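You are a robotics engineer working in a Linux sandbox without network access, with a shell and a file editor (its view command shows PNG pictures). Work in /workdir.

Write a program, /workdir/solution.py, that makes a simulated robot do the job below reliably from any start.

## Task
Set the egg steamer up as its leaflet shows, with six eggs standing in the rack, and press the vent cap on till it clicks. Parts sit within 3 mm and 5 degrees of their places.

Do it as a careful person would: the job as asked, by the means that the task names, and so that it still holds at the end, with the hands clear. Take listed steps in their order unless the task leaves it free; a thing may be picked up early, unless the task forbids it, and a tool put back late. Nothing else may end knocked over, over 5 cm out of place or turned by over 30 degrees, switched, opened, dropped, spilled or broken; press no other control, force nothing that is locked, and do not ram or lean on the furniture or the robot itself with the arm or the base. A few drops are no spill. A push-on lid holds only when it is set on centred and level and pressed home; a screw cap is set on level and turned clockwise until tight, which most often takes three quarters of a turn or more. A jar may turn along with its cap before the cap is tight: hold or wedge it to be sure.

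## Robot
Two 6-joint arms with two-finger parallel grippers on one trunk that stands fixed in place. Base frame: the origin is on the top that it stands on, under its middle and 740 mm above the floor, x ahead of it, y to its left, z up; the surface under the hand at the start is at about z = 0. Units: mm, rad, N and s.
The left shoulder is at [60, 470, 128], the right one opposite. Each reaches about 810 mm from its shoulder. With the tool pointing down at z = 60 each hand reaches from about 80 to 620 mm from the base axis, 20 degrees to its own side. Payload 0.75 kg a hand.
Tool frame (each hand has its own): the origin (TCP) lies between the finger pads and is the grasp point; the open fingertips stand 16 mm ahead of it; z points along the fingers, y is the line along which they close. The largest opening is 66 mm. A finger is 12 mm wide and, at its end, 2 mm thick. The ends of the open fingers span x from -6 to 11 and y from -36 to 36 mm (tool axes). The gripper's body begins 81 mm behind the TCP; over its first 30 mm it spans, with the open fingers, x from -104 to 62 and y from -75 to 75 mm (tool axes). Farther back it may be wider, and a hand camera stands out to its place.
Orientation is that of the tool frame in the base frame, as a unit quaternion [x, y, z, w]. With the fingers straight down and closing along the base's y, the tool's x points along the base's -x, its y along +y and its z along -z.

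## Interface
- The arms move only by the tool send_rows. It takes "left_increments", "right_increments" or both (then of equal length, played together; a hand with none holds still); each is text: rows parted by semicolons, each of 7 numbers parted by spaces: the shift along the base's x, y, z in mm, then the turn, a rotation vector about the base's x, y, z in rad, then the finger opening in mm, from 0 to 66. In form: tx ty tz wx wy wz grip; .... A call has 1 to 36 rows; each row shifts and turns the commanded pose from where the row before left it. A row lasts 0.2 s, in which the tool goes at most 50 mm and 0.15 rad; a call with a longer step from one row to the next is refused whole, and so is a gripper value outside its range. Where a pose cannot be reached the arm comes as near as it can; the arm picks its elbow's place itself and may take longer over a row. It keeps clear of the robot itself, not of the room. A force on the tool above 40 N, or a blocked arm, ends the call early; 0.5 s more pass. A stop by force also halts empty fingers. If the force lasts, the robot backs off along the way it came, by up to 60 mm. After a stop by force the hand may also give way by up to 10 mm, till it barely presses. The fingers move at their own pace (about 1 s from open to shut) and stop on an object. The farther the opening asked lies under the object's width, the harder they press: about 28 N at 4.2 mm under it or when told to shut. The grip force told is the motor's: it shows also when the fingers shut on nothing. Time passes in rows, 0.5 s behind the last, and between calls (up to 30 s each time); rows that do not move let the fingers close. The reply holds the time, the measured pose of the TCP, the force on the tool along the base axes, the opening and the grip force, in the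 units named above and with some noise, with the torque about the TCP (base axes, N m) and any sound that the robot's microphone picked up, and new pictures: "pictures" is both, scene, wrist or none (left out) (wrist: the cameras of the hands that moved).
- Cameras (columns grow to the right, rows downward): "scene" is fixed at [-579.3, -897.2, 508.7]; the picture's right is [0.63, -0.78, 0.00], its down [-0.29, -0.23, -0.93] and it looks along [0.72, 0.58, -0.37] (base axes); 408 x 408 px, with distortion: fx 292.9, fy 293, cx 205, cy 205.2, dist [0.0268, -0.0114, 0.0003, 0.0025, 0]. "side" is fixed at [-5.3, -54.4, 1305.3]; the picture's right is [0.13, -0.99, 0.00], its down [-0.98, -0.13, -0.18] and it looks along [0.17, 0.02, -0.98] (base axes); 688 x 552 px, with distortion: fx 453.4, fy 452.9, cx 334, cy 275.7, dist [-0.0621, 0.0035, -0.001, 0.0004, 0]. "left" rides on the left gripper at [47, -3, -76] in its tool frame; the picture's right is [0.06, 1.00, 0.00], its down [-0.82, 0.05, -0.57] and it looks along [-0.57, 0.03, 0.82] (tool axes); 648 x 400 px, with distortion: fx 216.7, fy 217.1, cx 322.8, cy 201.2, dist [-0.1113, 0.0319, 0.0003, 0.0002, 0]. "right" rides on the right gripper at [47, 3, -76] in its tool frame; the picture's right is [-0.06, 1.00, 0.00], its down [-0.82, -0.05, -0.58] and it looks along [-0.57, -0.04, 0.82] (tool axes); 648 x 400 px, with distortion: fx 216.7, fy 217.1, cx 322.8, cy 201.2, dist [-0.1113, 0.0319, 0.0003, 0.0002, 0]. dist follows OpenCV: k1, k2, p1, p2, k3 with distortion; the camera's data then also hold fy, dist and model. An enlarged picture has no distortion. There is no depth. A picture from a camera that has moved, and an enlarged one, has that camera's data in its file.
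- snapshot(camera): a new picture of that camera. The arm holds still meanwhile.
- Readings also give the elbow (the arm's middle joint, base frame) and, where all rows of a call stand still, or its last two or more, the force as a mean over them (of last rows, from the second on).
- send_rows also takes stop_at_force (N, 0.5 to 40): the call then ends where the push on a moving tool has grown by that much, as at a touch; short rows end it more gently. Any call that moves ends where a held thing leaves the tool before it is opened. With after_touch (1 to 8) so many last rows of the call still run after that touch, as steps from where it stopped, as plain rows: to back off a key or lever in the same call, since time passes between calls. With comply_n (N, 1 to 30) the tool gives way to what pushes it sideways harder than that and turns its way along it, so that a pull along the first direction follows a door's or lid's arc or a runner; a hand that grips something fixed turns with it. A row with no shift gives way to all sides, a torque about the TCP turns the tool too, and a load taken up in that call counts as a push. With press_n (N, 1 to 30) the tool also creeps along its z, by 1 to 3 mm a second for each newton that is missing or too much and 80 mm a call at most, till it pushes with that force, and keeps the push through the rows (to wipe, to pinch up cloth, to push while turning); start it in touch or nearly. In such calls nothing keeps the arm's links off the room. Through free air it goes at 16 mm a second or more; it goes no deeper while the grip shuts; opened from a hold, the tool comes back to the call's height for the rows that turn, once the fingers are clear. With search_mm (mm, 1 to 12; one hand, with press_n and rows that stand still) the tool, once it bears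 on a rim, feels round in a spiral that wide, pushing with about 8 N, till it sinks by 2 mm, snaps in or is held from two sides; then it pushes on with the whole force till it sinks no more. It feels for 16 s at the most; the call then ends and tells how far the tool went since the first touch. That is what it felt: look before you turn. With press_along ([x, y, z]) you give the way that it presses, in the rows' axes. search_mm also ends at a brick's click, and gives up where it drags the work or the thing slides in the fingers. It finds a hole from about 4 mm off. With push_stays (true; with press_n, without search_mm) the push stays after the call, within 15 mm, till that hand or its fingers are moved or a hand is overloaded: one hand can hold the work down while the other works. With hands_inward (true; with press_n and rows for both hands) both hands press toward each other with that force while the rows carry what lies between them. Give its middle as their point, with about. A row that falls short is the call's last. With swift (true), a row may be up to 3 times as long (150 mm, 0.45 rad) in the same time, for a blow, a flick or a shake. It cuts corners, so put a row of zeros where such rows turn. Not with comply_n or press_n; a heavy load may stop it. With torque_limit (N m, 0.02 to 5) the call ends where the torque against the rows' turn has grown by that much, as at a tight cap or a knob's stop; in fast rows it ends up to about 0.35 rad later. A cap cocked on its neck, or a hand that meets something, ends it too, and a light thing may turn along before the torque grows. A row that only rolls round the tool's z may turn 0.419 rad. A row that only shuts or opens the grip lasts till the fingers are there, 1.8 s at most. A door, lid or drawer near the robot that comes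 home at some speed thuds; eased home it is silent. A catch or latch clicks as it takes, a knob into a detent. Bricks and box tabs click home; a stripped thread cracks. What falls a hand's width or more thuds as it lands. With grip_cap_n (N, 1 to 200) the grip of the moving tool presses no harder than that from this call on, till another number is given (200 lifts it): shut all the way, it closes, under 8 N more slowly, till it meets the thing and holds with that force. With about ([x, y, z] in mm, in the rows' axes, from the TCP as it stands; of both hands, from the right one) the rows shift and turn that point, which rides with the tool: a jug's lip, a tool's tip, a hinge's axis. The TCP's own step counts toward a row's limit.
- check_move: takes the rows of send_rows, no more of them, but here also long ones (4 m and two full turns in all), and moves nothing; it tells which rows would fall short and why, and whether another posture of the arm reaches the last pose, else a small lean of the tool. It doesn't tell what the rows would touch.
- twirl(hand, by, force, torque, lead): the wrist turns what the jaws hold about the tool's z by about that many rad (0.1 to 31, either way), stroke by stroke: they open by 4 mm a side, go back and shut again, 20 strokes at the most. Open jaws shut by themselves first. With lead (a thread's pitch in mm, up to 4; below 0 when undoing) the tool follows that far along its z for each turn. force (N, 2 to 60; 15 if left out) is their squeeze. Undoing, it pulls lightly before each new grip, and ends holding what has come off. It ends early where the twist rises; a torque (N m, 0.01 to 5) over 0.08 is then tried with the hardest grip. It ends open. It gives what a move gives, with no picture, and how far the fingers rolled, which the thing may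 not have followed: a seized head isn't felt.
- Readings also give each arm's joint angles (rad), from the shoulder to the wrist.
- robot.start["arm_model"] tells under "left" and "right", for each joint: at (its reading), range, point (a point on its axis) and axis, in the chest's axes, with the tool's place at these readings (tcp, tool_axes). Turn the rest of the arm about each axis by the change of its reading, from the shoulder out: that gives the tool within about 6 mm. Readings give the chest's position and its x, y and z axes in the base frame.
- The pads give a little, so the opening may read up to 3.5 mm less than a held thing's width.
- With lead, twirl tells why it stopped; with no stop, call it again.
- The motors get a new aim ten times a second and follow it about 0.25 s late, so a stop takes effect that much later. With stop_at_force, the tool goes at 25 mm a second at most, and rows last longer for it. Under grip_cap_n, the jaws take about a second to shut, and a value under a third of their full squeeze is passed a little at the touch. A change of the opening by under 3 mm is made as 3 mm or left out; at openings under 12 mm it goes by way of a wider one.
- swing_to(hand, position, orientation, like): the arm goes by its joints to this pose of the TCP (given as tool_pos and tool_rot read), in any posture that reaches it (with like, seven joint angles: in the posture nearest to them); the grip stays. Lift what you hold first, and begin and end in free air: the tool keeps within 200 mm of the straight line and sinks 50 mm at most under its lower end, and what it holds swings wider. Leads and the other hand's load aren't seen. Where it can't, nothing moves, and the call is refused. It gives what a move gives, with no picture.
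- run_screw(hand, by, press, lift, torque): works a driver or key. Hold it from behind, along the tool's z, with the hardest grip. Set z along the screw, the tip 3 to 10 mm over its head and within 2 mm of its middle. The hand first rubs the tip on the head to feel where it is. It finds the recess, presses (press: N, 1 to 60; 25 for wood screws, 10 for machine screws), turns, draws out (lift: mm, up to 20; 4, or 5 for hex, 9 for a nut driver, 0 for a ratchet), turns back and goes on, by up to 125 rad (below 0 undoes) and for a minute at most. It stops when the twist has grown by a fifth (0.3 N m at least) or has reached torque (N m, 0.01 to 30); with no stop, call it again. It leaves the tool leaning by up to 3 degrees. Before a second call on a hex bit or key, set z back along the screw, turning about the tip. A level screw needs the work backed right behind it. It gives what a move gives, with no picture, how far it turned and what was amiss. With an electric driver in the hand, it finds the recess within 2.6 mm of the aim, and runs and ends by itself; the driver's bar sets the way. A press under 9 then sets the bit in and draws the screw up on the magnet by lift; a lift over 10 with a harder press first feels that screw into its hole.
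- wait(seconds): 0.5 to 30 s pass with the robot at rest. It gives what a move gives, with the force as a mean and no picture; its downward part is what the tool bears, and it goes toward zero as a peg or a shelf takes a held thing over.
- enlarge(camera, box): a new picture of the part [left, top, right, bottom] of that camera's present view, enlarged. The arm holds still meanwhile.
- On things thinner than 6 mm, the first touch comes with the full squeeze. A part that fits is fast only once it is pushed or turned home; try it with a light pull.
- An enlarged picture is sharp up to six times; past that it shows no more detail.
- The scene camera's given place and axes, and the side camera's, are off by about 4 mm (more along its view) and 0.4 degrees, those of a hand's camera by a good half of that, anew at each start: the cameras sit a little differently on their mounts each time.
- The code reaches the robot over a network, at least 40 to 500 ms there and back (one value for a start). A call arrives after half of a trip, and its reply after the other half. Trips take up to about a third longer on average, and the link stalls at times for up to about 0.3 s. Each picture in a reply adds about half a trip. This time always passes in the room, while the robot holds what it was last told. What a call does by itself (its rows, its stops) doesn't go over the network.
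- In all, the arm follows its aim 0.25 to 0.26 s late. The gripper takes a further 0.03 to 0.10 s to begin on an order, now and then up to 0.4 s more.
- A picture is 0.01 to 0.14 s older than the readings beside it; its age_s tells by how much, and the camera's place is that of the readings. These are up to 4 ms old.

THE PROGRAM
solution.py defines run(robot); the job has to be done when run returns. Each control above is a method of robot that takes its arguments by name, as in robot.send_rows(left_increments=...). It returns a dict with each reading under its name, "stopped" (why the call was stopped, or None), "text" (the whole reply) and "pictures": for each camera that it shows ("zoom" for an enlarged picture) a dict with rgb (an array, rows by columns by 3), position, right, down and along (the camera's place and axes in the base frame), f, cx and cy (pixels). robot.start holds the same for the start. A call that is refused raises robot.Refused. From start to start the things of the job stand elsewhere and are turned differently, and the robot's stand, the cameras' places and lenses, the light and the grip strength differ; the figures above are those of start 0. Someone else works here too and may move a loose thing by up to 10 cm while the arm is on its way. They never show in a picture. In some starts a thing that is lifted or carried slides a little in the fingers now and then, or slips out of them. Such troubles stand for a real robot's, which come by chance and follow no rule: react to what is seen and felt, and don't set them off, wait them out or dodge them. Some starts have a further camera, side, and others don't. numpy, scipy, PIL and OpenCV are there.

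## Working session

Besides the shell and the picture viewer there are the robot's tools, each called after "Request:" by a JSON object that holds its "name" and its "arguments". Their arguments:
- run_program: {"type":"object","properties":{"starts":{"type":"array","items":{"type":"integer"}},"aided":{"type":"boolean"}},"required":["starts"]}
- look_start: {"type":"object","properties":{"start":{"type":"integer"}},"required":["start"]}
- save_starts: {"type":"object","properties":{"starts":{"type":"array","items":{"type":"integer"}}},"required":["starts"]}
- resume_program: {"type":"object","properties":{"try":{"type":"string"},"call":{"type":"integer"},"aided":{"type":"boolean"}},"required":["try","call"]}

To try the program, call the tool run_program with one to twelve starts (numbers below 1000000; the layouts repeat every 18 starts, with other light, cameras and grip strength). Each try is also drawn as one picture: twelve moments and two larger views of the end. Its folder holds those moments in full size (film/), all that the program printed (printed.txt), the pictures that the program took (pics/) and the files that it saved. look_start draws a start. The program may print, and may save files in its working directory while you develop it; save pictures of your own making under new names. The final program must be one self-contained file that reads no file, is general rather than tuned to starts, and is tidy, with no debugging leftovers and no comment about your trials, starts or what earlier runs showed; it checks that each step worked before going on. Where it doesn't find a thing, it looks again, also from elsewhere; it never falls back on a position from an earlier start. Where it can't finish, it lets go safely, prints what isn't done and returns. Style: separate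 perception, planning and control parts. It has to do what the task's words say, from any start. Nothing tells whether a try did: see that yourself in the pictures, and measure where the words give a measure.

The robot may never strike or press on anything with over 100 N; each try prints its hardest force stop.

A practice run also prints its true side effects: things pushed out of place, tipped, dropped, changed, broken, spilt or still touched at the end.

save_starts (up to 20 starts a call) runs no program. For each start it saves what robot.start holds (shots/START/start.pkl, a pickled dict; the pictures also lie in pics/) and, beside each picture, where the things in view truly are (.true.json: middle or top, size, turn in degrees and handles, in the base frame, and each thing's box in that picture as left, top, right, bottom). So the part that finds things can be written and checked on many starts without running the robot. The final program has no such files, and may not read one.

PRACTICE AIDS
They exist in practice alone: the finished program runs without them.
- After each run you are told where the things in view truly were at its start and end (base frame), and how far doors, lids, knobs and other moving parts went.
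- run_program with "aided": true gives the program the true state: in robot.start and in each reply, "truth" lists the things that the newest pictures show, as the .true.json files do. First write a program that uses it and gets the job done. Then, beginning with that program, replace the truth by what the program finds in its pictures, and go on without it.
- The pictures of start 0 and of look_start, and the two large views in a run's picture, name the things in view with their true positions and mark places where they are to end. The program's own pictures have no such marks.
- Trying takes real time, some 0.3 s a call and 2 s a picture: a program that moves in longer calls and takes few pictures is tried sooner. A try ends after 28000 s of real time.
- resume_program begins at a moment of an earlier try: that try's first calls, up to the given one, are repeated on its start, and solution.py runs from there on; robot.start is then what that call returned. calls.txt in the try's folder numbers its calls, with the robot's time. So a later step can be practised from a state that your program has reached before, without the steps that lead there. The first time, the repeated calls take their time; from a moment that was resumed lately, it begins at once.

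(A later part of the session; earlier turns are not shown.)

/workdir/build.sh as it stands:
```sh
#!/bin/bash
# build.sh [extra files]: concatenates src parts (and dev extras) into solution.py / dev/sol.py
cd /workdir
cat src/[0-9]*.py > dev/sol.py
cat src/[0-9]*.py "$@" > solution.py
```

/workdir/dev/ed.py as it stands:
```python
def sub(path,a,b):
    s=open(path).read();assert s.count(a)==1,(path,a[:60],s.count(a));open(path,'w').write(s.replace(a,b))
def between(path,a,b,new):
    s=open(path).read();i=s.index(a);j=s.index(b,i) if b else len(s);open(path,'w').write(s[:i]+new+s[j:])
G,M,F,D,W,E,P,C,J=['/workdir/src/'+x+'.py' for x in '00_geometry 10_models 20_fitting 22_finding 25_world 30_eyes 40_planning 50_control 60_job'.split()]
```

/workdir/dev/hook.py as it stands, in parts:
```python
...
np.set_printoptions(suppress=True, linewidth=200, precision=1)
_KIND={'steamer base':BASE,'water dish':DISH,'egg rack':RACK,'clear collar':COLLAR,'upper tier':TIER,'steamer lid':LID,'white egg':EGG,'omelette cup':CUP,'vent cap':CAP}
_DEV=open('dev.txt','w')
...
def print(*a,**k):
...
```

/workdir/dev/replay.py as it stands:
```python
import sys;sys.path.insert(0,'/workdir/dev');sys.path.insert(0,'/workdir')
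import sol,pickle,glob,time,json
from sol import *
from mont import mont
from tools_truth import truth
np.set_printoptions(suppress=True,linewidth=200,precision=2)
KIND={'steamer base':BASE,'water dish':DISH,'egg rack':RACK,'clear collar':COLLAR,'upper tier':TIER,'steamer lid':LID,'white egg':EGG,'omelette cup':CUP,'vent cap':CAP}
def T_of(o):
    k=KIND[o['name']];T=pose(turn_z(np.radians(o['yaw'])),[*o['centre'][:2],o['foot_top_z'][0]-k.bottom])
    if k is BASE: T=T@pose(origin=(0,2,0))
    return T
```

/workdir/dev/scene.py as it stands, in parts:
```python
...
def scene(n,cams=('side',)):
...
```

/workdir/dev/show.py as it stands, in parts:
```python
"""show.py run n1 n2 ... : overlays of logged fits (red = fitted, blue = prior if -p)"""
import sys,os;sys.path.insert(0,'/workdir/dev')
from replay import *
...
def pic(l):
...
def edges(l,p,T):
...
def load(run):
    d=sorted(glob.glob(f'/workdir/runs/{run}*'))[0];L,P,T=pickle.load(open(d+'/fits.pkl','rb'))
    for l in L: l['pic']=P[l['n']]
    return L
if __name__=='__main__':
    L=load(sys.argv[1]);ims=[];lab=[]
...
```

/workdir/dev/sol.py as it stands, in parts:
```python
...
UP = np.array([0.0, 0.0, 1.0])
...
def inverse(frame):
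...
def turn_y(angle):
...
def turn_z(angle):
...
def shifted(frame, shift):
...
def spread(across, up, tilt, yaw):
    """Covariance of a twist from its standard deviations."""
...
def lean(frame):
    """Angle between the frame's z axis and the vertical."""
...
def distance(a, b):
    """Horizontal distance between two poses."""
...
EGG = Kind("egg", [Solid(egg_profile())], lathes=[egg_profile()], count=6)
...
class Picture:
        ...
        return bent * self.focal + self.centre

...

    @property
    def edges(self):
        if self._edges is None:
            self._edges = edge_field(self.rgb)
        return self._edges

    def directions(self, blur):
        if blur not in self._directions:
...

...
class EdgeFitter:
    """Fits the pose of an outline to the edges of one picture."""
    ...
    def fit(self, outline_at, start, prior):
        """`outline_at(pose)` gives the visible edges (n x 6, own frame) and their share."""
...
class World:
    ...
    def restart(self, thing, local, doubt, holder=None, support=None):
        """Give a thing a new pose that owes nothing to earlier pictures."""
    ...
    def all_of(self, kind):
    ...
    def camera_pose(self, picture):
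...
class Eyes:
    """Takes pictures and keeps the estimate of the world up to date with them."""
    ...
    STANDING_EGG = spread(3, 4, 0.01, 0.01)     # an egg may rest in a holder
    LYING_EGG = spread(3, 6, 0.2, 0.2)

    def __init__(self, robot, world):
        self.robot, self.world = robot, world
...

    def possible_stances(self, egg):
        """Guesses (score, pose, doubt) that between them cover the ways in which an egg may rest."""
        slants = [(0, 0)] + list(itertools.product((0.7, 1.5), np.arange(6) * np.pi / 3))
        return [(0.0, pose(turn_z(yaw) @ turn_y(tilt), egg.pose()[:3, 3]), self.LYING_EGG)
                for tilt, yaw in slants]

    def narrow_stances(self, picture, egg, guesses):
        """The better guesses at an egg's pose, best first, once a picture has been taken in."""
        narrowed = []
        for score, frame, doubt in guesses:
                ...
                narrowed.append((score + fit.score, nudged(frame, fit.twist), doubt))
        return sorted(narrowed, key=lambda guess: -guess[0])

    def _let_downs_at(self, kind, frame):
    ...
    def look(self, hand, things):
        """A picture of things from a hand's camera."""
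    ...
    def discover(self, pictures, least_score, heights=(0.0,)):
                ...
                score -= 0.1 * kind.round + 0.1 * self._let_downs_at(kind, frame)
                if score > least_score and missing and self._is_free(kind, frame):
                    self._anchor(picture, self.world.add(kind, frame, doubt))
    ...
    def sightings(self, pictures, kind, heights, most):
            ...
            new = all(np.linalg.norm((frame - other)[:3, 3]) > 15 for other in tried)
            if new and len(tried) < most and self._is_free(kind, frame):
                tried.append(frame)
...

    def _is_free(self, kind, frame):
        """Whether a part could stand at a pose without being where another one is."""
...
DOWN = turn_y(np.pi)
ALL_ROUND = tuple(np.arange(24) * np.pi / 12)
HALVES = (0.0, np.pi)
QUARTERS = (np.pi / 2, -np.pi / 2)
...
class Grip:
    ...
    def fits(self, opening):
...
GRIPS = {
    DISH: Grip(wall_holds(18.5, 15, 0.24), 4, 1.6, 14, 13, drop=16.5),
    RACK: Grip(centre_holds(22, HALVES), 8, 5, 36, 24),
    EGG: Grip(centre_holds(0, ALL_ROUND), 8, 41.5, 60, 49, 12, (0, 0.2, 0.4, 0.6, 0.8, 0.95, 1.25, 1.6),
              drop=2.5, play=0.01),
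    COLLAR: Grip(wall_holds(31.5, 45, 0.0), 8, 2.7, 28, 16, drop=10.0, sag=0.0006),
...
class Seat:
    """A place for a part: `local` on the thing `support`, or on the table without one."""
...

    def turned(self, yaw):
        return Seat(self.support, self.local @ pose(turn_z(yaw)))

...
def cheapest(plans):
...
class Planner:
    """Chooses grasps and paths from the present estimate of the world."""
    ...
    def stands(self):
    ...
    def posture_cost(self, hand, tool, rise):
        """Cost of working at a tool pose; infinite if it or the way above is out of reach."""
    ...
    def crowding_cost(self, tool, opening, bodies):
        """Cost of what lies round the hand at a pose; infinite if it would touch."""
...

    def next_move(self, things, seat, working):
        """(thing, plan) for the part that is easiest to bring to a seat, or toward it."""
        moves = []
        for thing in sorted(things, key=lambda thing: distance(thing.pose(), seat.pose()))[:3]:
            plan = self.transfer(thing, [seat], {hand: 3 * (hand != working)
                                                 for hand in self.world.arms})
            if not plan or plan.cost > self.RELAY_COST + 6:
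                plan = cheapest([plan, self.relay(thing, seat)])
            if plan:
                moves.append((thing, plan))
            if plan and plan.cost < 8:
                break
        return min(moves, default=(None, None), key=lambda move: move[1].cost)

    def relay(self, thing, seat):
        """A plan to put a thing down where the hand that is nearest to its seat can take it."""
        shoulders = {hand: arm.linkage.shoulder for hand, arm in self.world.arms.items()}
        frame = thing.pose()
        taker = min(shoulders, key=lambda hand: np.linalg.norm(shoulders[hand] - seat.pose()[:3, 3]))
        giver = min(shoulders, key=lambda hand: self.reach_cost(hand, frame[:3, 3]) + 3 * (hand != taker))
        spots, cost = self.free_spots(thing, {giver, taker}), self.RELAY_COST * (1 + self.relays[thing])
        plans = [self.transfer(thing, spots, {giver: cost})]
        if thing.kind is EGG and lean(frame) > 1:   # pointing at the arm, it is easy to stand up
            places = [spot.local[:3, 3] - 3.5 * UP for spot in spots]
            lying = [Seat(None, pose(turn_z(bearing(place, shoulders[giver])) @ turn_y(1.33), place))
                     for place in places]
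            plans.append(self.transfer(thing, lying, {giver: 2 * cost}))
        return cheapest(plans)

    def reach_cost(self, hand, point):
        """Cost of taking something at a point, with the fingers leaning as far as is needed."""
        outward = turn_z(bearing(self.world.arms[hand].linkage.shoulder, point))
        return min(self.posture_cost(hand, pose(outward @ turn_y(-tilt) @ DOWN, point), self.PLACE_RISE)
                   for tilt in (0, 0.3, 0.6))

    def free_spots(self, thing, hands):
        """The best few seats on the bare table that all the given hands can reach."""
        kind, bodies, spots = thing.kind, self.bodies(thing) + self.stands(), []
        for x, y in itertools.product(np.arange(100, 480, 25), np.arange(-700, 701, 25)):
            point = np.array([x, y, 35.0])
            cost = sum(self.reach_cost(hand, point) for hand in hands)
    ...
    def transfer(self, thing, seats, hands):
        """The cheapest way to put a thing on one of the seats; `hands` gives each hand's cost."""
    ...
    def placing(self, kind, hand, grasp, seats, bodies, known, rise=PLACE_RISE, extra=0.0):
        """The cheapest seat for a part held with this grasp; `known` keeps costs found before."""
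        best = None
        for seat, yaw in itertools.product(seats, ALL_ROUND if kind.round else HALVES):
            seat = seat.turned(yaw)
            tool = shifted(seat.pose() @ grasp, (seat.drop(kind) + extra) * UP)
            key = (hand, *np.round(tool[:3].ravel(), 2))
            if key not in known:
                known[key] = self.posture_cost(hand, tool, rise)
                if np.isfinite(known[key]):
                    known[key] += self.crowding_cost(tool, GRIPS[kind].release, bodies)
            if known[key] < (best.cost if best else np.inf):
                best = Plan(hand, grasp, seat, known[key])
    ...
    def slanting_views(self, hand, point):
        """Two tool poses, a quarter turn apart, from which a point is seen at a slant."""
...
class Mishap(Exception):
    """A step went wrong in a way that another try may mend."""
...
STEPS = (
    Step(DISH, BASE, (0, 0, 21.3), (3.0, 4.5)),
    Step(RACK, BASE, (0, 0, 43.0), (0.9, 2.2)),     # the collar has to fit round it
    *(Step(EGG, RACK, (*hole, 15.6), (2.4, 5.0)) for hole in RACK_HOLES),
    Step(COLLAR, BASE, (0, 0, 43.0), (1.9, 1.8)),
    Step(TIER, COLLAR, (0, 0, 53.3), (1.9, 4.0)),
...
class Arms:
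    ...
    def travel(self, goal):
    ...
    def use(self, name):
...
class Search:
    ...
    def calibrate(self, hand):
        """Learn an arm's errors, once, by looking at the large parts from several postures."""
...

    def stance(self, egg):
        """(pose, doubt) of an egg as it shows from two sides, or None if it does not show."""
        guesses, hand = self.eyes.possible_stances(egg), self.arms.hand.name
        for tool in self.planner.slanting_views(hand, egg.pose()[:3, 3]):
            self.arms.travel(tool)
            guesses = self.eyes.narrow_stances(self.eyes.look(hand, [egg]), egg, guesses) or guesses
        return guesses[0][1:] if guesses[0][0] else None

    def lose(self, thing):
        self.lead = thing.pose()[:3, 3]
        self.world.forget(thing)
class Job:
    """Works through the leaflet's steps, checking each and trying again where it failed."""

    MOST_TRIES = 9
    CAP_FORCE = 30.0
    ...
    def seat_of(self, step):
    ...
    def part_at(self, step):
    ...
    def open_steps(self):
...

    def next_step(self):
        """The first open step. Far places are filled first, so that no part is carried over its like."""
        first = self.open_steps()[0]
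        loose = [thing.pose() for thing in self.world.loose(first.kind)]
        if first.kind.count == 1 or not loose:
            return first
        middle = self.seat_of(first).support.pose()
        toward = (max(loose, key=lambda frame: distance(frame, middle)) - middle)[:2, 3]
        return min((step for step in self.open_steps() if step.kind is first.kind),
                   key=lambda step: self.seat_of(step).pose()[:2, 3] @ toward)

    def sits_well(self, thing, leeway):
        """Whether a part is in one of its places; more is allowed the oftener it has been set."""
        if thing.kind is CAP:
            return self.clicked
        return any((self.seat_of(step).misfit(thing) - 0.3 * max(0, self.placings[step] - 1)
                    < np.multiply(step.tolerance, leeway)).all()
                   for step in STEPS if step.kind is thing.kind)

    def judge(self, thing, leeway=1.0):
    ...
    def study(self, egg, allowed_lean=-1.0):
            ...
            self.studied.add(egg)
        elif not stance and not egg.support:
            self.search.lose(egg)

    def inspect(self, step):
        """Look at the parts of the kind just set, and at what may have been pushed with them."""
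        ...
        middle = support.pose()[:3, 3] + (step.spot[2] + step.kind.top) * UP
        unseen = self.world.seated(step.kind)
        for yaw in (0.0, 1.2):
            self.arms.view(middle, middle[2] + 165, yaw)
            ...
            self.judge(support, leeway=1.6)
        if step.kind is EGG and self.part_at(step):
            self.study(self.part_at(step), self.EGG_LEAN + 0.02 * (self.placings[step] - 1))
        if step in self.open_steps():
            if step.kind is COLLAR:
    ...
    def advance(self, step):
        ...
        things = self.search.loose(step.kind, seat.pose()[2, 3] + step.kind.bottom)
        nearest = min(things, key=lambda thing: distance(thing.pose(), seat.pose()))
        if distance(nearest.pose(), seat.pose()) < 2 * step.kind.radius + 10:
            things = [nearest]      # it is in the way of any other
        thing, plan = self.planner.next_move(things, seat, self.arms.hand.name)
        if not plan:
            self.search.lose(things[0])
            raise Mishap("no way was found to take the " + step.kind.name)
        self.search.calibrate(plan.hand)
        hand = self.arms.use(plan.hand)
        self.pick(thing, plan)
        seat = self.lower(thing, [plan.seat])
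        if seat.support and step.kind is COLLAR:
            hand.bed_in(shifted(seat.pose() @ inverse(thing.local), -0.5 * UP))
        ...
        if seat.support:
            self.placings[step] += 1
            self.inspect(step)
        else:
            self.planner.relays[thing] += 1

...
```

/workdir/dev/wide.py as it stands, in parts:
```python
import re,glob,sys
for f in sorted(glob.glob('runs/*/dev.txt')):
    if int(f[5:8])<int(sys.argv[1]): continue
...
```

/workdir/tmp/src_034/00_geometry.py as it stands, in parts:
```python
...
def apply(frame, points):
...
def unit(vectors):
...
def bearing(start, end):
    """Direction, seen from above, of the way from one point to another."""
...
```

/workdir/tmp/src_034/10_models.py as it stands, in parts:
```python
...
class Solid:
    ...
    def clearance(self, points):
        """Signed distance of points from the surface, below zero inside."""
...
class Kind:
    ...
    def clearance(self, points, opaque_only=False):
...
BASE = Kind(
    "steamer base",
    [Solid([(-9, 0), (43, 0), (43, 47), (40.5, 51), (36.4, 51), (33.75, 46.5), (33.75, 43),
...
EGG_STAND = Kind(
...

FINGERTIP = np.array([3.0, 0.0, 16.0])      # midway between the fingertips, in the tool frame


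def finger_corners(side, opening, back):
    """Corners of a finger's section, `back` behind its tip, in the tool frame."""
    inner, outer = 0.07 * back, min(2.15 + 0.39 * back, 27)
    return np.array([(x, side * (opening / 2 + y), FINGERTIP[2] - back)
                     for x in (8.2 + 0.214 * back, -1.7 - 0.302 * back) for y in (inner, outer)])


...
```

```bash
cd /workdir; cat > dev/stance.py <<'EOF'
"""offline replay of stance studies"""
import sys,re;sys.path.insert(0,'/workdir/dev')
from show import *
def cases(run):
    d=glob.glob(f'/workdir/runs/{run}')[0];L,P,T=pickle.load(open(d+'/fits.pkl','rb'));ns=[];out=[]
    for line in open(d+'/dev.txt'):
        m=re.search(r'narrow #(\d+)',line)
        if m: ns.append(int(m.group(1)))
        if 'STANCE' in line:
            ls=[]
            for n in ns:
                l=next(l for l in L if l['n']==n and l['kind']=='egg');l=dict(l,pic=P[n]);ls.append(l)
            ns=[]
            if len(ls)==2: out.append((run,'seated' in line,ls))
    return out
class FW:
    def __init__(s,ls): s.ls={};s.S=ls[0]['S']-spread(3,6,.2,.2)
    def try_out(s,p,kind,frame,doubt,thing=None):
        l=p.l;return EdgeFitter(p,l['camT']).fit(lambda at:edges(l,p,at),frame,s.S+doubt+EdgeFitter.FLOOR)
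class Egg:
    def __init__(s,T): s.T=T
    def pose(s): return s.T
def true_of(ls,T):
    c=[o for o in ls[1]['pic']['truth'] if o['name']=='white egg']
    return min(c,key=lambda o:np.linalg.norm(np.array(o['centre'])-T[:3,3]))
def study(ls,shift=(0,0,0),rounds=1):
    E=Eyes.__new__(Eyes);E.world=FW(ls);ps=[]
    for l in ls: p=pic(l);p.l=l;ps.append(p)
    egg=Egg(shifted(ls[0]['T0'],np.array(shift,float)))
    g=E.possible_stances(egg)
    for p in ps: g=E.narrow_stances(p,egg,g) or g
    return g
if __name__=='__main__':
    shift=float(sys.argv[1]);rng=np.random.default_rng(0)
    for run in sys.argv[2:]:
        for _,seated,ls in cases(run):
            t=time.time();g=study(ls,turn_z(rng.uniform(0,7))@(shift,0,0));o=true_of(ls,g[0][1]);a=g[0][1][:3,2]
            rival=next((x for x in g if x[1][:3,2]@a<.8),None)
            print(run[4:],ls[0]['n'],'S' if seated else 'L','true %3d est %3.0f sc %.2f'%(o['tilt'],np.degrees(lean(g[0][1])),g[0][0]),'moved %.0f'%distance(g[0][1],ls[0]['T0']),
              rival and 'rival %3.0f (%3.0f off) %.2f'%(np.degrees(lean(rival[1])),np.degrees(np.arccos(rival[1][:3,2]@a)),rival[0]-g[0][0]),'%.1fs'%(time.time()-t),'BAD' if abs(o['tilt']-np.degrees(lean(g[0][1])))>4 else '')
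EOF
cat > tmp/e1.py <<'EOF'
import sys;sys.path.insert(0,'/workdir/dev')
from ed import *
between(E,'    def possible_stances','    def narrow_stances','''    def possible_stances(self, egg):
        """Guesses (score, pose, doubt) that between them cover the ways in which an egg may rest."""
        slants = [(0, 0), *itertools.product((0.75, 1.6, 2.4), np.arange(6) * np.pi / 3), (np.pi, 0)]
        middle = pose(origin=(EGG.top + EGG.bottom) / 2 * UP)
        place = (egg.pose() @ middle)[:3, 3]
        return [(0.0, pose(turn_z(yaw) @ turn_y(tilt), place) @ inverse(middle), self.ROLLED_EGG)
                for tilt, yaw in slants]

''')
sub(E,"    LYING_EGG = spread(3, 6, 0.2, 0.2)\n","    LYING_EGG = spread(3, 6, 0.2, 0.2)\n    ROLLED_EGG = spread(7, 6, 0.22, 0.22)\n")
EOF
python tmp/e1.py; ./build.sh; (python dev/stance.py 0 035_start1 035_start11 > tmp/s1.txt &  python dev/stance.py 0 035_start10 035_start6 > tmp/s2.txt; wait); cat tmp/s1.txt tmp/s2.txt
```

```text
start1 125 S true   1 est   2 sc 1.66 moved 0 rival 175 (173 off) -0.34 9.9s 
start1 192 S true   0 est   0 sc 1.70 moved 0 rival 169 (169 off) -0.33 9.4s 
start1 219 L true  97 est  97 sc 1.81 moved 1 rival 129 ( 48 off) -0.40 8.6s 
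start1 247 S true   0 est   1 sc 1.80 moved 0 rival 170 (171 off) -0.33 9.6s 
start1 274 L true  93 est  94 sc 1.79 moved 1 rival  44 (111 off) -0.25 9.4s 
start1 300 S true   4 est   4 sc 1.81 moved 1 rival 168 (167 off) -0.44 9.6s 
start1 306 L true  93 est  64 sc 0.50 moved 10 rival  38 ( 75 off) -0.02 13.7s BAD
start1 322 L true  93 est  89 sc 1.88 moved 1 rival  85 (172 off) -0.36 9.5s BAD
start1 348 L true  99 est  99 sc 1.73 moved 10 rival  78 (177 off) -0.42 8.1s 
start1 375 L true 105 est 106 sc 1.78 moved 11 rival  69 (175 off) -0.39 7.7s 
start1 404 L true 109 est 111 sc 1.75 moved 14 rival  65 (176 off) -0.28 8.0s 
start1 447 L true 171 est 169 sc 1.80 moved 1 rival  14 (177 off) -0.16 9.1s 
start1 471 S true 173 est 173 sc 1.81 moved 1 rival  14 (170 off) -0.44 10.2s 
start1 512 L true 168 est 169 sc 1.76 moved 2 rival   6 (172 off) -0.30 9.8s 
start1 543 S true 172 est 173 sc 1.83 moved 1 rival  12 (171 off) -0.22 10.3s 
start1 583 S true 172 est 173 sc 1.82 moved 1 rival   8 (170 off) -0.33 10.2s 
start11 132 S true   1 est   3 sc 1.72 moved 1 rival 163 (165 off) -0.36 9.9s 
start11 178 S true   2 est   2 sc 1.75 moved 1 rival 173 (171 off) -0.34 9.0s 
start11 223 S true   0 est   1 sc 1.78 moved 0 rival 169 (170 off) -0.37 10.2s 
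start11 268 S true   2 est   2 sc 1.76 moved 1 rival 173 (172 off) -0.35 8.7s 
start11 298 S true   4 est   5 sc 1.79 moved 0 rival 170 (168 off) -0.31 9.0s 
start11 304 L true  95 est  95 sc 1.93 moved 0 rival  77 (168 off) -0.54 9.9s 
start11 329 L true  99 est  99 sc 1.87 moved 8 rival  80 (179 off) -0.36 9.6s 
start11 356 L true 104 est 104 sc 1.86 moved 11 rival  40 (118 off) -0.25 6.8s 
start11 380 L true 109 est 110 sc 1.87 moved 16 rival  41 (125 off) -0.23 8.8s 
start11 409 L true 104 est 105 sc 1.86 moved 12 rival  37 (111 off) -0.27 8.0s 
start10 105 L true  73 est  73 sc 1.71 moved 1 rival 117 ( 67 off) -0.45 13.1s 
start10 129 S true   1 est   1 sc 1.72 moved 1 rival 169 (168 off) -0.28 8.7s 
start10 180 S true   1 est   1 sc 1.73 moved 1 rival 177 (176 off) -0.35 9.1s 
start10 240 S true   1 est   1 sc 1.77 moved 1 rival 168 (167 off) -0.46 11.4s 
start10 269 L true  72 est  72 sc 1.86 moved 1 rival  41 ( 64 off) -0.40 11.5s 
start10 295 L true  76 est  77 sc 1.86 moved 1 rival 101 (177 off) -0.52 9.9s 
start10 323 S true   1 est   1 sc 1.85 moved 1 rival 173 (173 off) -0.38 9.1s 
start10 329 L true  96 est  96 sc 1.88 moved 9 rival  88 (176 off) -0.50 9.7s 
start10 336 L true 107 est 108 sc 1.87 moved 1 rival  36 (111 off) -0.20 10.2s 
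start10 361 L true  99 est  99 sc 1.83 moved 13 rival  67 (166 off) -0.53 8.8s 
start10 385 L true 106 est 106 sc 1.85 moved 11 rival 155 ( 49 off) -0.49 8.9s 
start10 409 L true  99 est  99 sc 1.78 moved 8 rival 132 ( 43 off) -0.29 9.7s 
start10 434 L true  92 est  92 sc 1.83 moved 7 rival 131 ( 52 off) -0.39 9.6s 
start10 461 S true   1 est   1 sc 1.78 moved 1 rival 160 (159 off) -0.38 9.5s 
start10 485 L true 109 est 110 sc 1.86 moved 15 rival 152 ( 43 off) -0.48 10.1s 
start10 512 L true  99 est 100 sc 1.87 moved 1 rival 164 ( 65 off) -0.41 8.8s 
start10 537 L true 104 est 106 sc 1.84 moved 12 rival 146 ( 46 off) -0.49 9.7s 
start6 109 L true  11 est  10 sc 1.88 moved 1 rival 163 (170 off) -0.46 8.8s 
start6 134 S true   1 est   1 sc 1.83 moved 0 rival 174 (174 off) -0.46 9.4s 
start6 168 L true  96 est  97 sc 1.76 moved 1 rival 148 ( 51 off) -0.36 10.1s 
start6 203 S true   2 est   1 sc 1.77 moved 1 rival 177 (176 off) -0.49 9.8s 
start6 253 S true   1 est   2 sc 1.75 moved 1 rival 172 (172 off) -0.20 9.2s 
start6 280 L true 108 est 109 sc 1.80 moved 1 rival  70 (179 off) -0.27 11.6s 
start6 331 S true   1 est   2 sc 1.84 moved 0 rival 176 (174 off) -0.45 7.7s 
start6 337 L true 105 est 107 sc 1.72 moved 13 rival 144 ( 39 off) -0.28 8.5s 
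start6 344 L true 120 est 120 sc 1.84 moved 1 rival  36 (128 off) -0.22 5.7s 
start6 370 L true  98 est  97 sc 1.77 moved 9 rival  79 (176 off) -0.37 4.5s 
start6 400 L true  92 est  92 sc 1.78 moved 6 rival  82 (174 off) -0.48 4.5s 
start6 429 L true 108 est 106 sc 1.48 moved 16 rival 143 ( 38 off) -0.09 4.9s 
start6 457 S true   6 est   6 sc 1.84 moved 1 rival 167 (171 off) -0.42 5.1s 
start6 483 S true   3 est   3 sc 1.89 moved 0 rival 172 (171 off) -0.53 5.1s 
start6 530 L true  99 est  99 sc 1.81 moved 11 rival  76 (174 off) -0.36 4.4s 
start6 559 L true  93 est  93 sc 1.82 moved 6 rival  82 (175 off) -0.43 5.2s 
start6 589 L true  99 est  99 sc 1.83 moved 9 rival  75 (173 off) -0.45 4.5s 
```

```bash
cd /workdir; sed -n 182,195p src/10_models.py; sed -n 112,121p src/00_geometry.py; cat > tmp/e2.py <<'EOF'
import sys;sys.path.insert(0,'/workdir/dev')
from ed import *
sub(M,'''FINGERTIP = np.array([3.0, 0.0, 16.0])      # midway between the fingertips, in the tool frame

''','''FINGERTIP = np.array([3.0, 0.0, 16.0])      # midway between the fingertips, in the tool frame


def leaning_egg(upright, yaw, tilt):
    """The pose of an egg that is tipped about its middle, toward `yaw`, from an upright pose."""
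    middle = (EGG.top + EGG.bottom) / 2 * UP
    return pose(turn_z(yaw) @ turn_y(tilt), apply(upright, middle)) @ pose(origin=-middle)

''')
between(E,'    def possible_stances','    def narrow_stances','''    def possible_stances(self, egg):
        """Guesses (score, pose, doubt) that between them cover the ways in which an egg may rest."""
        slants = [(0, 0), *itertools.product(ALL_ROUND[::4], (0.75, 1.6, 2.4)), (0, np.pi)]
        return [(0.0, leaning_egg(egg.pose(), *slant), self.ROLLED_EGG) for slant in slants]

''')
sub(E,"        return sorted(narrowed, key=lambda guess: -guess[0])\n","        return sorted(narrowed, key=lambda guess: -guess[0])[:10]\n")
sub(E,"if score > least_score and missing and self._is_free(kind, frame):","if score > least_score and missing and self._is_free(picture, kind, frame):")
sub(E,"if new and len(tried) < most and self._is_free(kind, frame):","if new and len(tried) < most and self._is_free(picture, kind, frame):")
between(E,'    def _is_free',None,'''    def _is_free(self, picture, kind, frame):
        """Whether a part could stand at a pose, and is not just a known one seen from afar."""
        eye, raised = self.world.camera_pose(picture)[:3, 3], frame[2, 3] + kind.bottom > 20
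        if raised and distance(frame, self.world.all_of(BASE)[0].pose()) > BASE.radius:
            return False
        for other in self.world.things:
            if other.holder or (kind is EGG_STAND and other.kind is EGG):
                continue
            middle = apply(inverse(other.pose()), frame[:3, 3])
            outside = np.linalg.norm(np.maximum(np.abs(middle[:2]) - other.kind.half_size, 0))
            if outside < 0.3 * kind.half_size[1] and (other.kind.round or not raised):
                return False
            off_sight = np.cross(unit(frame[:3, 3] - eye), other.pose()[:3, 3] - eye)
            if other.kind is kind and np.linalg.norm(off_sight) < 0.7 * kind.radius:
                return False
        return True


''')
sub(P,"ALL_ROUND = tuple(np.arange(24) * np.pi / 12)\n","")
sub(P,'''12, (0, 0.2, 0.4, 0.6, 0.8, 0.95, 1.25, 1.6),
              drop=2.5, play=0.01),''','''12, drop=2.5, play=0.01,
              pitches=(0, 0.2, 0.4, 0.6, 0.8, 0.95, 1.25, 1.6, 1.9, 2.2, 2.5, 2.8)),''')
between(P,'    def next_move','    def reach_cost','''    def next_move(self, things, seat, working):
        """(thing, plan) for the part that is easiest to bring to a seat, or toward it."""
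        moves, hands = [], {hand: 3 * (hand != working) for hand in self.world.arms}
        for thing in sorted(things, key=lambda thing: distance(thing.pose(), seat.pose()))[:3]:
            plan = self.transfer(thing, [seat], hands)
            if not plan or plan.cost > self.RELAY_COST + 6:
                plan = cheapest([plan, self.relay(thing, seat), self.righting(thing, seat, hands)])
            if plan:
                moves.append((thing, plan))
            if plan and plan.cost < 8:
                break
        return min(moves, default=(None, None), key=lambda move: move[1].cost)

    def nearest_hand(self, frame):
        arms = self.world.arms
        return min(arms, key=lambda hand: distance(pose(origin=arms[hand].linkage.shoulder), frame))

    def relay(self, thing, seat):
        """A plan to put a thing down where the hand that is nearest to its seat can take it."""
        arms, frame, taker = self.world.arms, thing.pose(), self.nearest_hand(seat.pose())
        giver = min(arms, key=lambda hand: self.reach_cost(hand, frame[:3, 3]) + 3 * (hand != taker))
        spots, cost = self.free_spots(thing, {giver, taker}), self.RELAY_COST * (1 + self.relays[thing])
        plans = [self.transfer(thing, spots, {giver: cost})]
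        if thing.kind is EGG and lean(frame) > 1:   # pointing at the arm, it is easy to stand up
            places = [spot.local[:3, 3] - 3.5 * UP for spot in spots]
            turns = [turn_z(bearing(place, arms[giver].linkage.shoulder)) for place in places]
            lying = [Seat(None, pose(yaw @ turn_y(1.33), place)) for yaw, place in zip(turns, places)]
            plans.append(self.transfer(thing, lying, {giver: 2.5 * cost}))
        return cheapest(plans)

    def righting(self, thing, seat, hands):
        """A plan to set a lying egg in its hole less askew, from where it can be stood up."""
        plans, bodies = [], self.bodies(thing)
        for tilt in np.arange(0.4, lean(thing.pose()) - 0.5, 0.4) if thing.kind is EGG else ():
            seats = []
            for yaw in ALL_ROUND[::2]:
                askew = Seat(seat.support, leaning_egg(shifted(seat.local, np.sin(tilt) * UP), yaw, tilt))
                skin = apply(askew.pose(), EGG.skin)
                if self.clearance(skin[skin[:, 2] > seat.pose()[2, 3] - 4], bodies) > 3:
                    seats.append(askew)
            cost = 12 + 8 * tilt + 5 * tilt ** 2
            plans.append(self.transfer(thing, seats, {hand: hands[hand] + cost for hand in hands}))
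        return cheapest(plans)

''')
sub(P,'''        best = None
        for seat, yaw in itertools.product(seats, ALL_ROUND if kind.round else HALVES):
            seat = seat.turned(yaw)
            tool = shifted(seat.pose() @ grasp, (seat.drop(kind) + extra) * UP)
            key = (hand, *np.round(tool[:3].ravel(), 2))
            if key not in known:
                known[key] = self.posture_cost(hand, tool, rise)
                if np.isfinite(known[key]):
                    known[key] += self.crowding_cost(tool, GRIPS[kind].release, bodies)
''','''        best, grip = None, GRIPS[kind]
        for seat, yaw in itertools.product(seats, ALL_ROUND if kind.round else HALVES):
            seat = seat.turned(yaw)
            tool = shifted(seat.pose() @ grasp, (seat.drop(kind) + extra) * UP)
            if abs(tool[2, 1]) > abs(grasp[2, 1]) + 0.14:
                continue
            key = (hand, *np.round(tool[:3].ravel(), 2))
            if key not in known:
                known[key] = self.posture_cost(hand, tool, rise)
                if np.isfinite(known[key]):
                    opening = grip.release if seat.final else grip.approach
                    known[key] += self.crowding_cost(tool, opening, bodies)
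''')
sub(P,'''    def turned(self, yaw):
        return Seat''','''    @property
    def final(self):
        """Whether a part stays here, rather than being taken again."""
        return self.support is not None and lean(self.local) < 0.1

    def turned(self, yaw):
        return Seat''')
between(J,'    def stance(self, egg)','    def lose(','''    def stance(self, egg):
        """(pose, doubt) of an egg as it shows from two sides, or None if it does not show."""
        guesses, hand = self.eyes.possible_stances(egg), self.arms.hand.name
        views = self.planner.slanting_views(hand, egg.pose()[:3, 3])
        for tool in views:
            self.arms.travel(tool)
            guesses = self.eyes.narrow_stances(self.eyes.look(hand, [egg]), egg, guesses) or guesses
        return guesses[0][1:] if guesses[0][0] > 0.58 * len(views) else None

''')
sub(J,"MOST_TRIES = 9","MOST_TRIES = 16")
between(J,'    def next_step','    def sits_well','''    def next_step(self):
        """The first open step.

        Of like steps, one whose place has a part lying on it comes first, else the
        farthest, so that no part is carried over its like.
        """
        first = self.open_steps()[0]
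        loose = [thing.pose() for thing in self.world.loose(first.kind)]
        if first.kind.count == 1 or not loose:
            return first
        seats = {step: self.seat_of(step).pose() for step in self.open_steps() if step.kind is first.kind}
        gaps = {step: min(distance(frame, seat) for frame in loose) for step, seat in seats.items()}
        if min(gaps.values()) < 2 * first.kind.radius:
            return min(gaps, key=gaps.get)
        middle = self.seat_of(first).support.pose()
        toward = (max(loose, key=lambda frame: distance(frame, middle)) - middle)[:2, 3]
        return min(seats, key=lambda step: seats[step][:2, 3] @ toward)

''')
sub(J,'''        elif not stance and not egg.support:
            self.search.lose(egg)
''','''        elif not stance and not egg.support:
            self.eyes.let_downs.append((EGG, egg.pose()))
            self.search.lose(egg)
''')
sub(J,'''        unseen = self.world.seated(step.kind)
        for yaw in (0.0, 1.2):''','''        if step.kind is EGG:
            self.study(self.part_at(step), self.EGG_LEAN + 0.02 * max(0, self.placings[step] - 1))
        unseen = self.world.seated(step.kind)
        for yaw in (0.0, 1.2):''')
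sub(J,'''        if step.kind is EGG and self.part_at(step):
            self.study(self.part_at(step), self.EGG_LEAN + 0.02 * (self.placings[step] - 1))
''','')
between(J,'        nearest = min(things, key','        self.search.calibrate(plan.hand)\n        hand = self.arms.use(plan.hand)\n        self.pick','''        nearest = min(things, key=lambda thing: distance(thing.pose(), seat.pose()))
        if distance(nearest.pose(), seat.support.pose()) < seat.support.kind.radius:
            things = [nearest]      # it is in the way of any other
        thing, plan = self.planner.next_move(things, seat, self.arms.hand.name)
        if not plan:
            if step.kind is EGG and nearest not in self.studied:
                self.arms.use(self.planner.nearest_hand(nearest.pose()))
                self.study(nearest)
            else:
                self.search.lose(nearest)
            raise Mishap("no way was found to take the " + step.kind.name)
''')
sub(J,'''            self.placings[step] += 1
            self.inspect(step)
        else:
            self.planner''','''            self.placings[step] += seat.final
            self.inspect(step)
        else:
            self.planner''')
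EOF
python tmp/e2.py; grep -n "^UP\|^TABLE" src/*.py
```

```text
EGG = Kind("egg", [Solid(egg_profile())], lathes=[egg_profile()], count=6)
CUP = Kind(
    "omelette cup",
    [Solid([(-9, 0), (22, 0), (24, 7), (28, 7), (28, 26), (25.2, 26), (22.3, 10), (20, 3), (-9, 3)])],
    [ring(28.05, 26, step=2), ring(25.2, 26, step=2)],
    [ring(28.1, 7.2, step=2), hollow(ring(20.1, 3.5, step=4))], count=2, soft=True)
CAP = Kind(
    "vent cap", [block(15, 0, 16)], [ring(14.2, 16, step=1.5)], [ring(14.9, 1.5, step=1.5)],
    [np.linspace((15, 2), (15, 14), 7)])
PARTS = (BASE, DISH, RACK, EGG, COLLAR, TIER, CUP, LID, CAP)
EGG_STAND = Kind(
    "egg stand", [block(12, 0, 22, core=(80, 48))],
    [ring(12, 22, (80, 48), step=4.0)] + [ring(18.7, 22, at=hole) for hole in RACK_HOLES])

def bearing(start, end):
    """Direction, seen from above, of the way from one point to another."""
    return np.arctan2(end[1] - start[1], end[0] - start[0])


def distance(a, b):
    """Horizontal distance between two poses."""
    return np.hypot(*(a[:2, 3] - b[:2, 3]))


src/00_geometry.py:29:UP = np.array([0.0, 0.0, 1.0])
src/22_finding.py:5:TABLE = np.array([(-90.0, -840.0), (720.0, 840.0)])     # corners of the area that is searched
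```

```bash
cd /workdir; cat > tmp/e3.py <<'EOF'
import sys;sys.path.insert(0,'/workdir/dev')
from ed import *
sub(G,"UP = np.array([0.0, 0.0, 1.0])\n","UP = np.array([0.0, 0.0, 1.0])\nALL_ROUND = tuple(np.arange(24) * np.pi / 12)\n")
between(M,'def leaning_egg','\n\ndef finger_corners','''def leaning_egg(frame, yaw, tilt):
    """The pose of an egg that leans toward `yaw`, with its middle where it is at `frame`."""
    middle = (EGG.top + EGG.bottom) / 2 * UP
    return pose(turn_z(yaw) @ turn_y(tilt), apply(frame, middle)) @ pose(origin=-middle)
''')
EOF
python tmp/e3.py; ./build.sh; cat dev/simplan.py; sed -n 194,210p src/10_models.py
```

```text
"""simplan.py layouts: offline sequence of plans with low routes -> tmp/m0.png"""
from scene import *
rows=[]
for n in map(int,sys.argv[1:]):
    W,C,O,S=scene(n);o=[o for o in O if 'stand' in o['name']][0];C.stand=pose(turn_z(np.radians(o['yaw'])),(*o['centre'][:2],0))
    P=Planner(W,C,lambda *a:True);J=Job.__new__(Job);J.world=W;h='left';img=None;out=[]
    J.off_place=set()
    while J.open_steps():
        step=J.next_step();seat=J.seat_of(step)
        if not W.loose(step.kind) or 'NOPLAN' in out: break
        while True:
            if not W.loose(step.kind): break
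            t,plan=P.next_move(W.loose(step.kind),seat,h)
            if not plan: out.append('NOPLAN');break
            h=plan.hand;a=W.arms[h];a.q=a.solve(shifted(t.pose()@plan.grasp,15*UP));a.opening=GRIPS[t.kind].width
            if t.kind is EGG and img is None:
                H=P.terrain([]).heights;img=cv2.resize(cv2.cvtColor(np.uint8(255-np.clip(H*2,0,255)),cv2.COLOR_GRAY2BGR),None,fx=2.5,fy=2.5,interpolation=0)
            W.restart(t,inverse(plan.grasp),np.eye(6),holder=a)
            if t.kind.round:
                st,drop=P.setting_down(h,t,[plan.seat]);c=time.process_time()
                r=P.low_route(h,t,shifted(st.pose()@inverse(t.local),(drop+22)*UP))
                if r:
                    p=np.array([(T@t.local)[:3,3] for T in r]);z=p[:,2]+t.kind.bottom
                    out.append('%s%d/%d'%(t.kind.name[0],z.max(),8*(z>27).sum()))
                    for x,zz in zip(p,z): cv2.circle(img,tuple(np.int32((x[:2]-TABLE[0])/2+1)),2,(0,170,0) if zz<27 else (0,160,255) if zz<45 else (0,0,255) if zz<85 else (255,0,255),-1)
                else: out.append('NONE-'+t.kind.name)
            W.restart(t,plan.seat.local,np.eye(6),support=plan.seat.support)
            if plan.seat.support: break
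            P.relays[t]+=1
    print(n,*out,flush=True);rows.append(img.transpose(1,0,2)[::-1,::-1][40:,60:-40])
cv2.imwrite('/workdir/tmp/m0.png',np.vstack([np.hstack(rows[i:i+2]) for i in range(0,len(rows),2)]))
    [ring(12, 22, (80, 48), step=4.0)] + [ring(18.7, 22, at=hole) for hole in RACK_HOLES])

FINGERTIP = np.array([3.0, 0.0, 16.0])      # midway between the fingertips, in the tool frame


def leaning_egg(frame, yaw, tilt):
    """The pose of an egg that leans toward `yaw`, with its middle where it is at `frame`."""
    middle = (EGG.top + EGG.bottom) / 2 * UP
    return pose(turn_z(yaw) @ turn_y(tilt), apply(frame, middle)) @ pose(origin=-middle)


def finger_corners(side, opening, back):
    """Corners of a finger's section, `back` behind its tip, in the tool frame."""
    inner, outer = 0.07 * back, min(2.15 + 0.39 * back, 27)
    return np.array([(x, side * (opening / 2 + y), FINGERTIP[2] - back)
                     for x in (8.2 + 0.214 * back, -1.7 - 0.302 * back) for y in (inner, outer)])
```

```bash
cd /workdir; cat > dev/simright.py <<'EOF'
"""offline: last egg lying anywhere, five seated; chain of plans"""
from scene import *
rng=np.random.default_rng(int(sys.argv[1]))
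for n in map(int,sys.argv[2:]):
  for rep in range(4):
    W,C,O,S=scene(n);o=[o for o in O if 'stand' in o['name']][0];C.stand=pose(turn_z(np.radians(o['yaw'])),(*o['centre'][:2],0))
    P=Planner(W,C,lambda *a:True);J=Job.__new__(Job);J.world=W;h='left';out=[];J.off_place=set()
    free=rng.integers(6)
    for k,step in enumerate(STEPS[:8]):
        if k!=2+free:
            st=J.seat_of(step);W.restart(W.loose(step.kind)[0],st.local,np.eye(6),support=st.support)
    step=J.next_step();seat=J.seat_of(step);t=W.loose(EGG)[0]
    tilt=np.radians(rng.uniform(72,122));az=rng.uniform(0,7)
    if rep==0: T=leaning_egg(shifted(seat.pose(),2*UP),az,np.radians(170));where='hole'
    else:
        a,b=t.pose()[:3,3],seat.pose()[:3,3]
        for _ in range(99):
            p=a+(b-a)*rng.uniform(0,1)+rng.normal(0,40,3);p[2]=19;T=leaning_egg(pose(origin=p),az,tilt)
            if P.clearance(apply(T,EGG.skin),P.bodies(t)+P.stands())>2: break
        where=str(p[:2].round())
    W.restart(t,T,np.eye(6));c=time.process_time()
    for _ in range(5):
        out.append('%.0f'%np.degrees(lean(t.pose())))
        _,plan=P.next_move([t],seat,h)
        if not plan: out.append('NOPLAN');break
        h=plan.hand;out.append('[%s c%.0f %.1f>%.1f%s]'%(h[0],plan.cost,np.pi-lean(t.pose()@plan.grasp),np.pi-lean(plan.seat.pose()@plan.grasp),'' if plan.seat.support else ' RELAY'))
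        if plan.seat.final: break
        W.restart(t,plan.seat.pose(),np.eye(6));P.relays[t]+=not plan.seat.support
    print(n,free,where,*out,'%.0fs'%(time.process_time()-c),flush=True)
EOF
cd dev; (python simright.py 1 0 1 2 3 4 5 6 7 8 > ../tmp/s1.txt 2>&1 & python simright.py 2 9 10 11 12 13 14 15 16 17 > ../tmp/s2.txt 2>&1; wait); cat ../tmp/s1.txt ../tmp/s2.txt
```

```text
0 2 hole 170 [r c67 0.8>0.6] 92 [r c40 0.0>0.8] 46 [r c19 0.0>0.8] 6s
0 3 [126. -29.] 119 [r c50 0.2>0.7] 69 [r c29 0.2>0.9] 3s
0 0 [161. -21.] 110 [r c49 0.3>0.3 RELAY] 76 [r c27 0.5>0.8] 5s
0 0 [142.  42.] 79 [r c29 0.6>0.8] 4s
1 2 hole 170 [l c65 0.5>0.9] 92 [l c41 0.0>0.8] 46 [l c19 0.0>0.8] 9s
1 2 [362. 318.] 108 [l c39 0.9>0.9] 2s
1 2 [399. 330.] 111 [l c40 1.0>0.9] 3s
1 3 [341. 234.] 85 [l c28 0.7>0.8] 2s
2 3 hole 170 [r c68 0.5>0.9] 92 [r c41 0.0>0.8] 46 [r c19 0.0>0.8] 6s
2 4 [411. 101.] 82 [l c37 0.2>0.9] 23 [r c14 0.0>0.4] 2s
2 5 [328. 123.] 96 [l c39 0.4>0.4] 46 [r c22 0.0>0.8] 2s
2 5 [296.  10.] 120 [l c44 0.5>0.4] 69 [r c33 0.2>0.9] 3s
Traceback (most recent call last):
  File "/workdir/dev/simright.py", line 6, in <module>
    W,C,O,S=scene(n);o=[o for o in O if 'stand' in o['name']][0];C.stand=pose(turn_z(np.radians(o['yaw'])),(*o['centre'][:2],0))
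            ~~~~~^^^
  File "/workdir/dev/scene.py", line 4, in scene
    S=pickle.load(open(f'/workdir/runs/013_start{n}/survey.pkl','rb'))
                  ~~~~^^^^^^^^^^^^^^^^^^^^^^^^^^^^^^^^^^^^^^^^^^^^^^^
FileNotFoundError: [Errno 2] No such file or directory: '/workdir/runs/013_start3/survey.pkl'
9 5 hole 170 [l c68 0.5>0.5] 115 [l c51 0.1>0.7] 69 NOPLAN 9s
9 1 [157. 167.] 77 [l c47 0.5>0.5] 23 NOPLAN 3s
9 5 [ 38. 288.] 96 [l c38 0.7>0.1] 46 [l c20 0.2>0.6] 3s
9 5 [149. 279.] 106 [l c41 0.2>0.4] 69 [l c39 0.2>0.6] 23 [l c21 0.2>0.6] 6s
10 4 hole 170 [l c68 0.5>0.9] 92 [l c41 0.0>0.8] 46 [l c20 0.0>0.8] 10s
10 2 [308. 239.] 81 [l c26 0.6>0.8] 3s
10 5 [376. 526.] 74 [l c26 0.7>0.6] 4s
10 3 [401.  58.] 94 [l c41 0.5>0.4] 46 [l c21 0.2>0.6] 3s
11 0 hole 170 [l c85 0.8>0.1] 138 NOPLAN 7s
11 4 [357. 282.] 112 [l c43 0.3>0.4] 69 [l c30 0.2>0.9] 5s
11 3 [333. 163.] 120 [l c43 0.5>0.4] 69 [l c30 0.2>0.9] 5s
11 0 [333. 321.] 92 [l c35 0.8>0.8] 3s
Traceback (most recent call last):
  File "/workdir/dev/simright.py", line 6, in <module>
    W,C,O,S=scene(n);o=[o for o in O if 'stand' in o['name']][0];C.stand=pose(turn_z(np.radians(o['yaw'])),(*o['centre'][:2],0))
            ~~~~~^^^
  File "/workdir/dev/scene.py", line 4, in scene
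    S=pickle.load(open(f'/workdir/runs/013_start{n}/survey.pkl','rb'))
                  ~~~~^^^^^^^^^^^^^^^^^^^^^^^^^^^^^^^^^^^^^^^^^^^^^^^
FileNotFoundError: [Errno 2] No such file or directory: '/workdir/runs/013_start12/survey.pkl'
```

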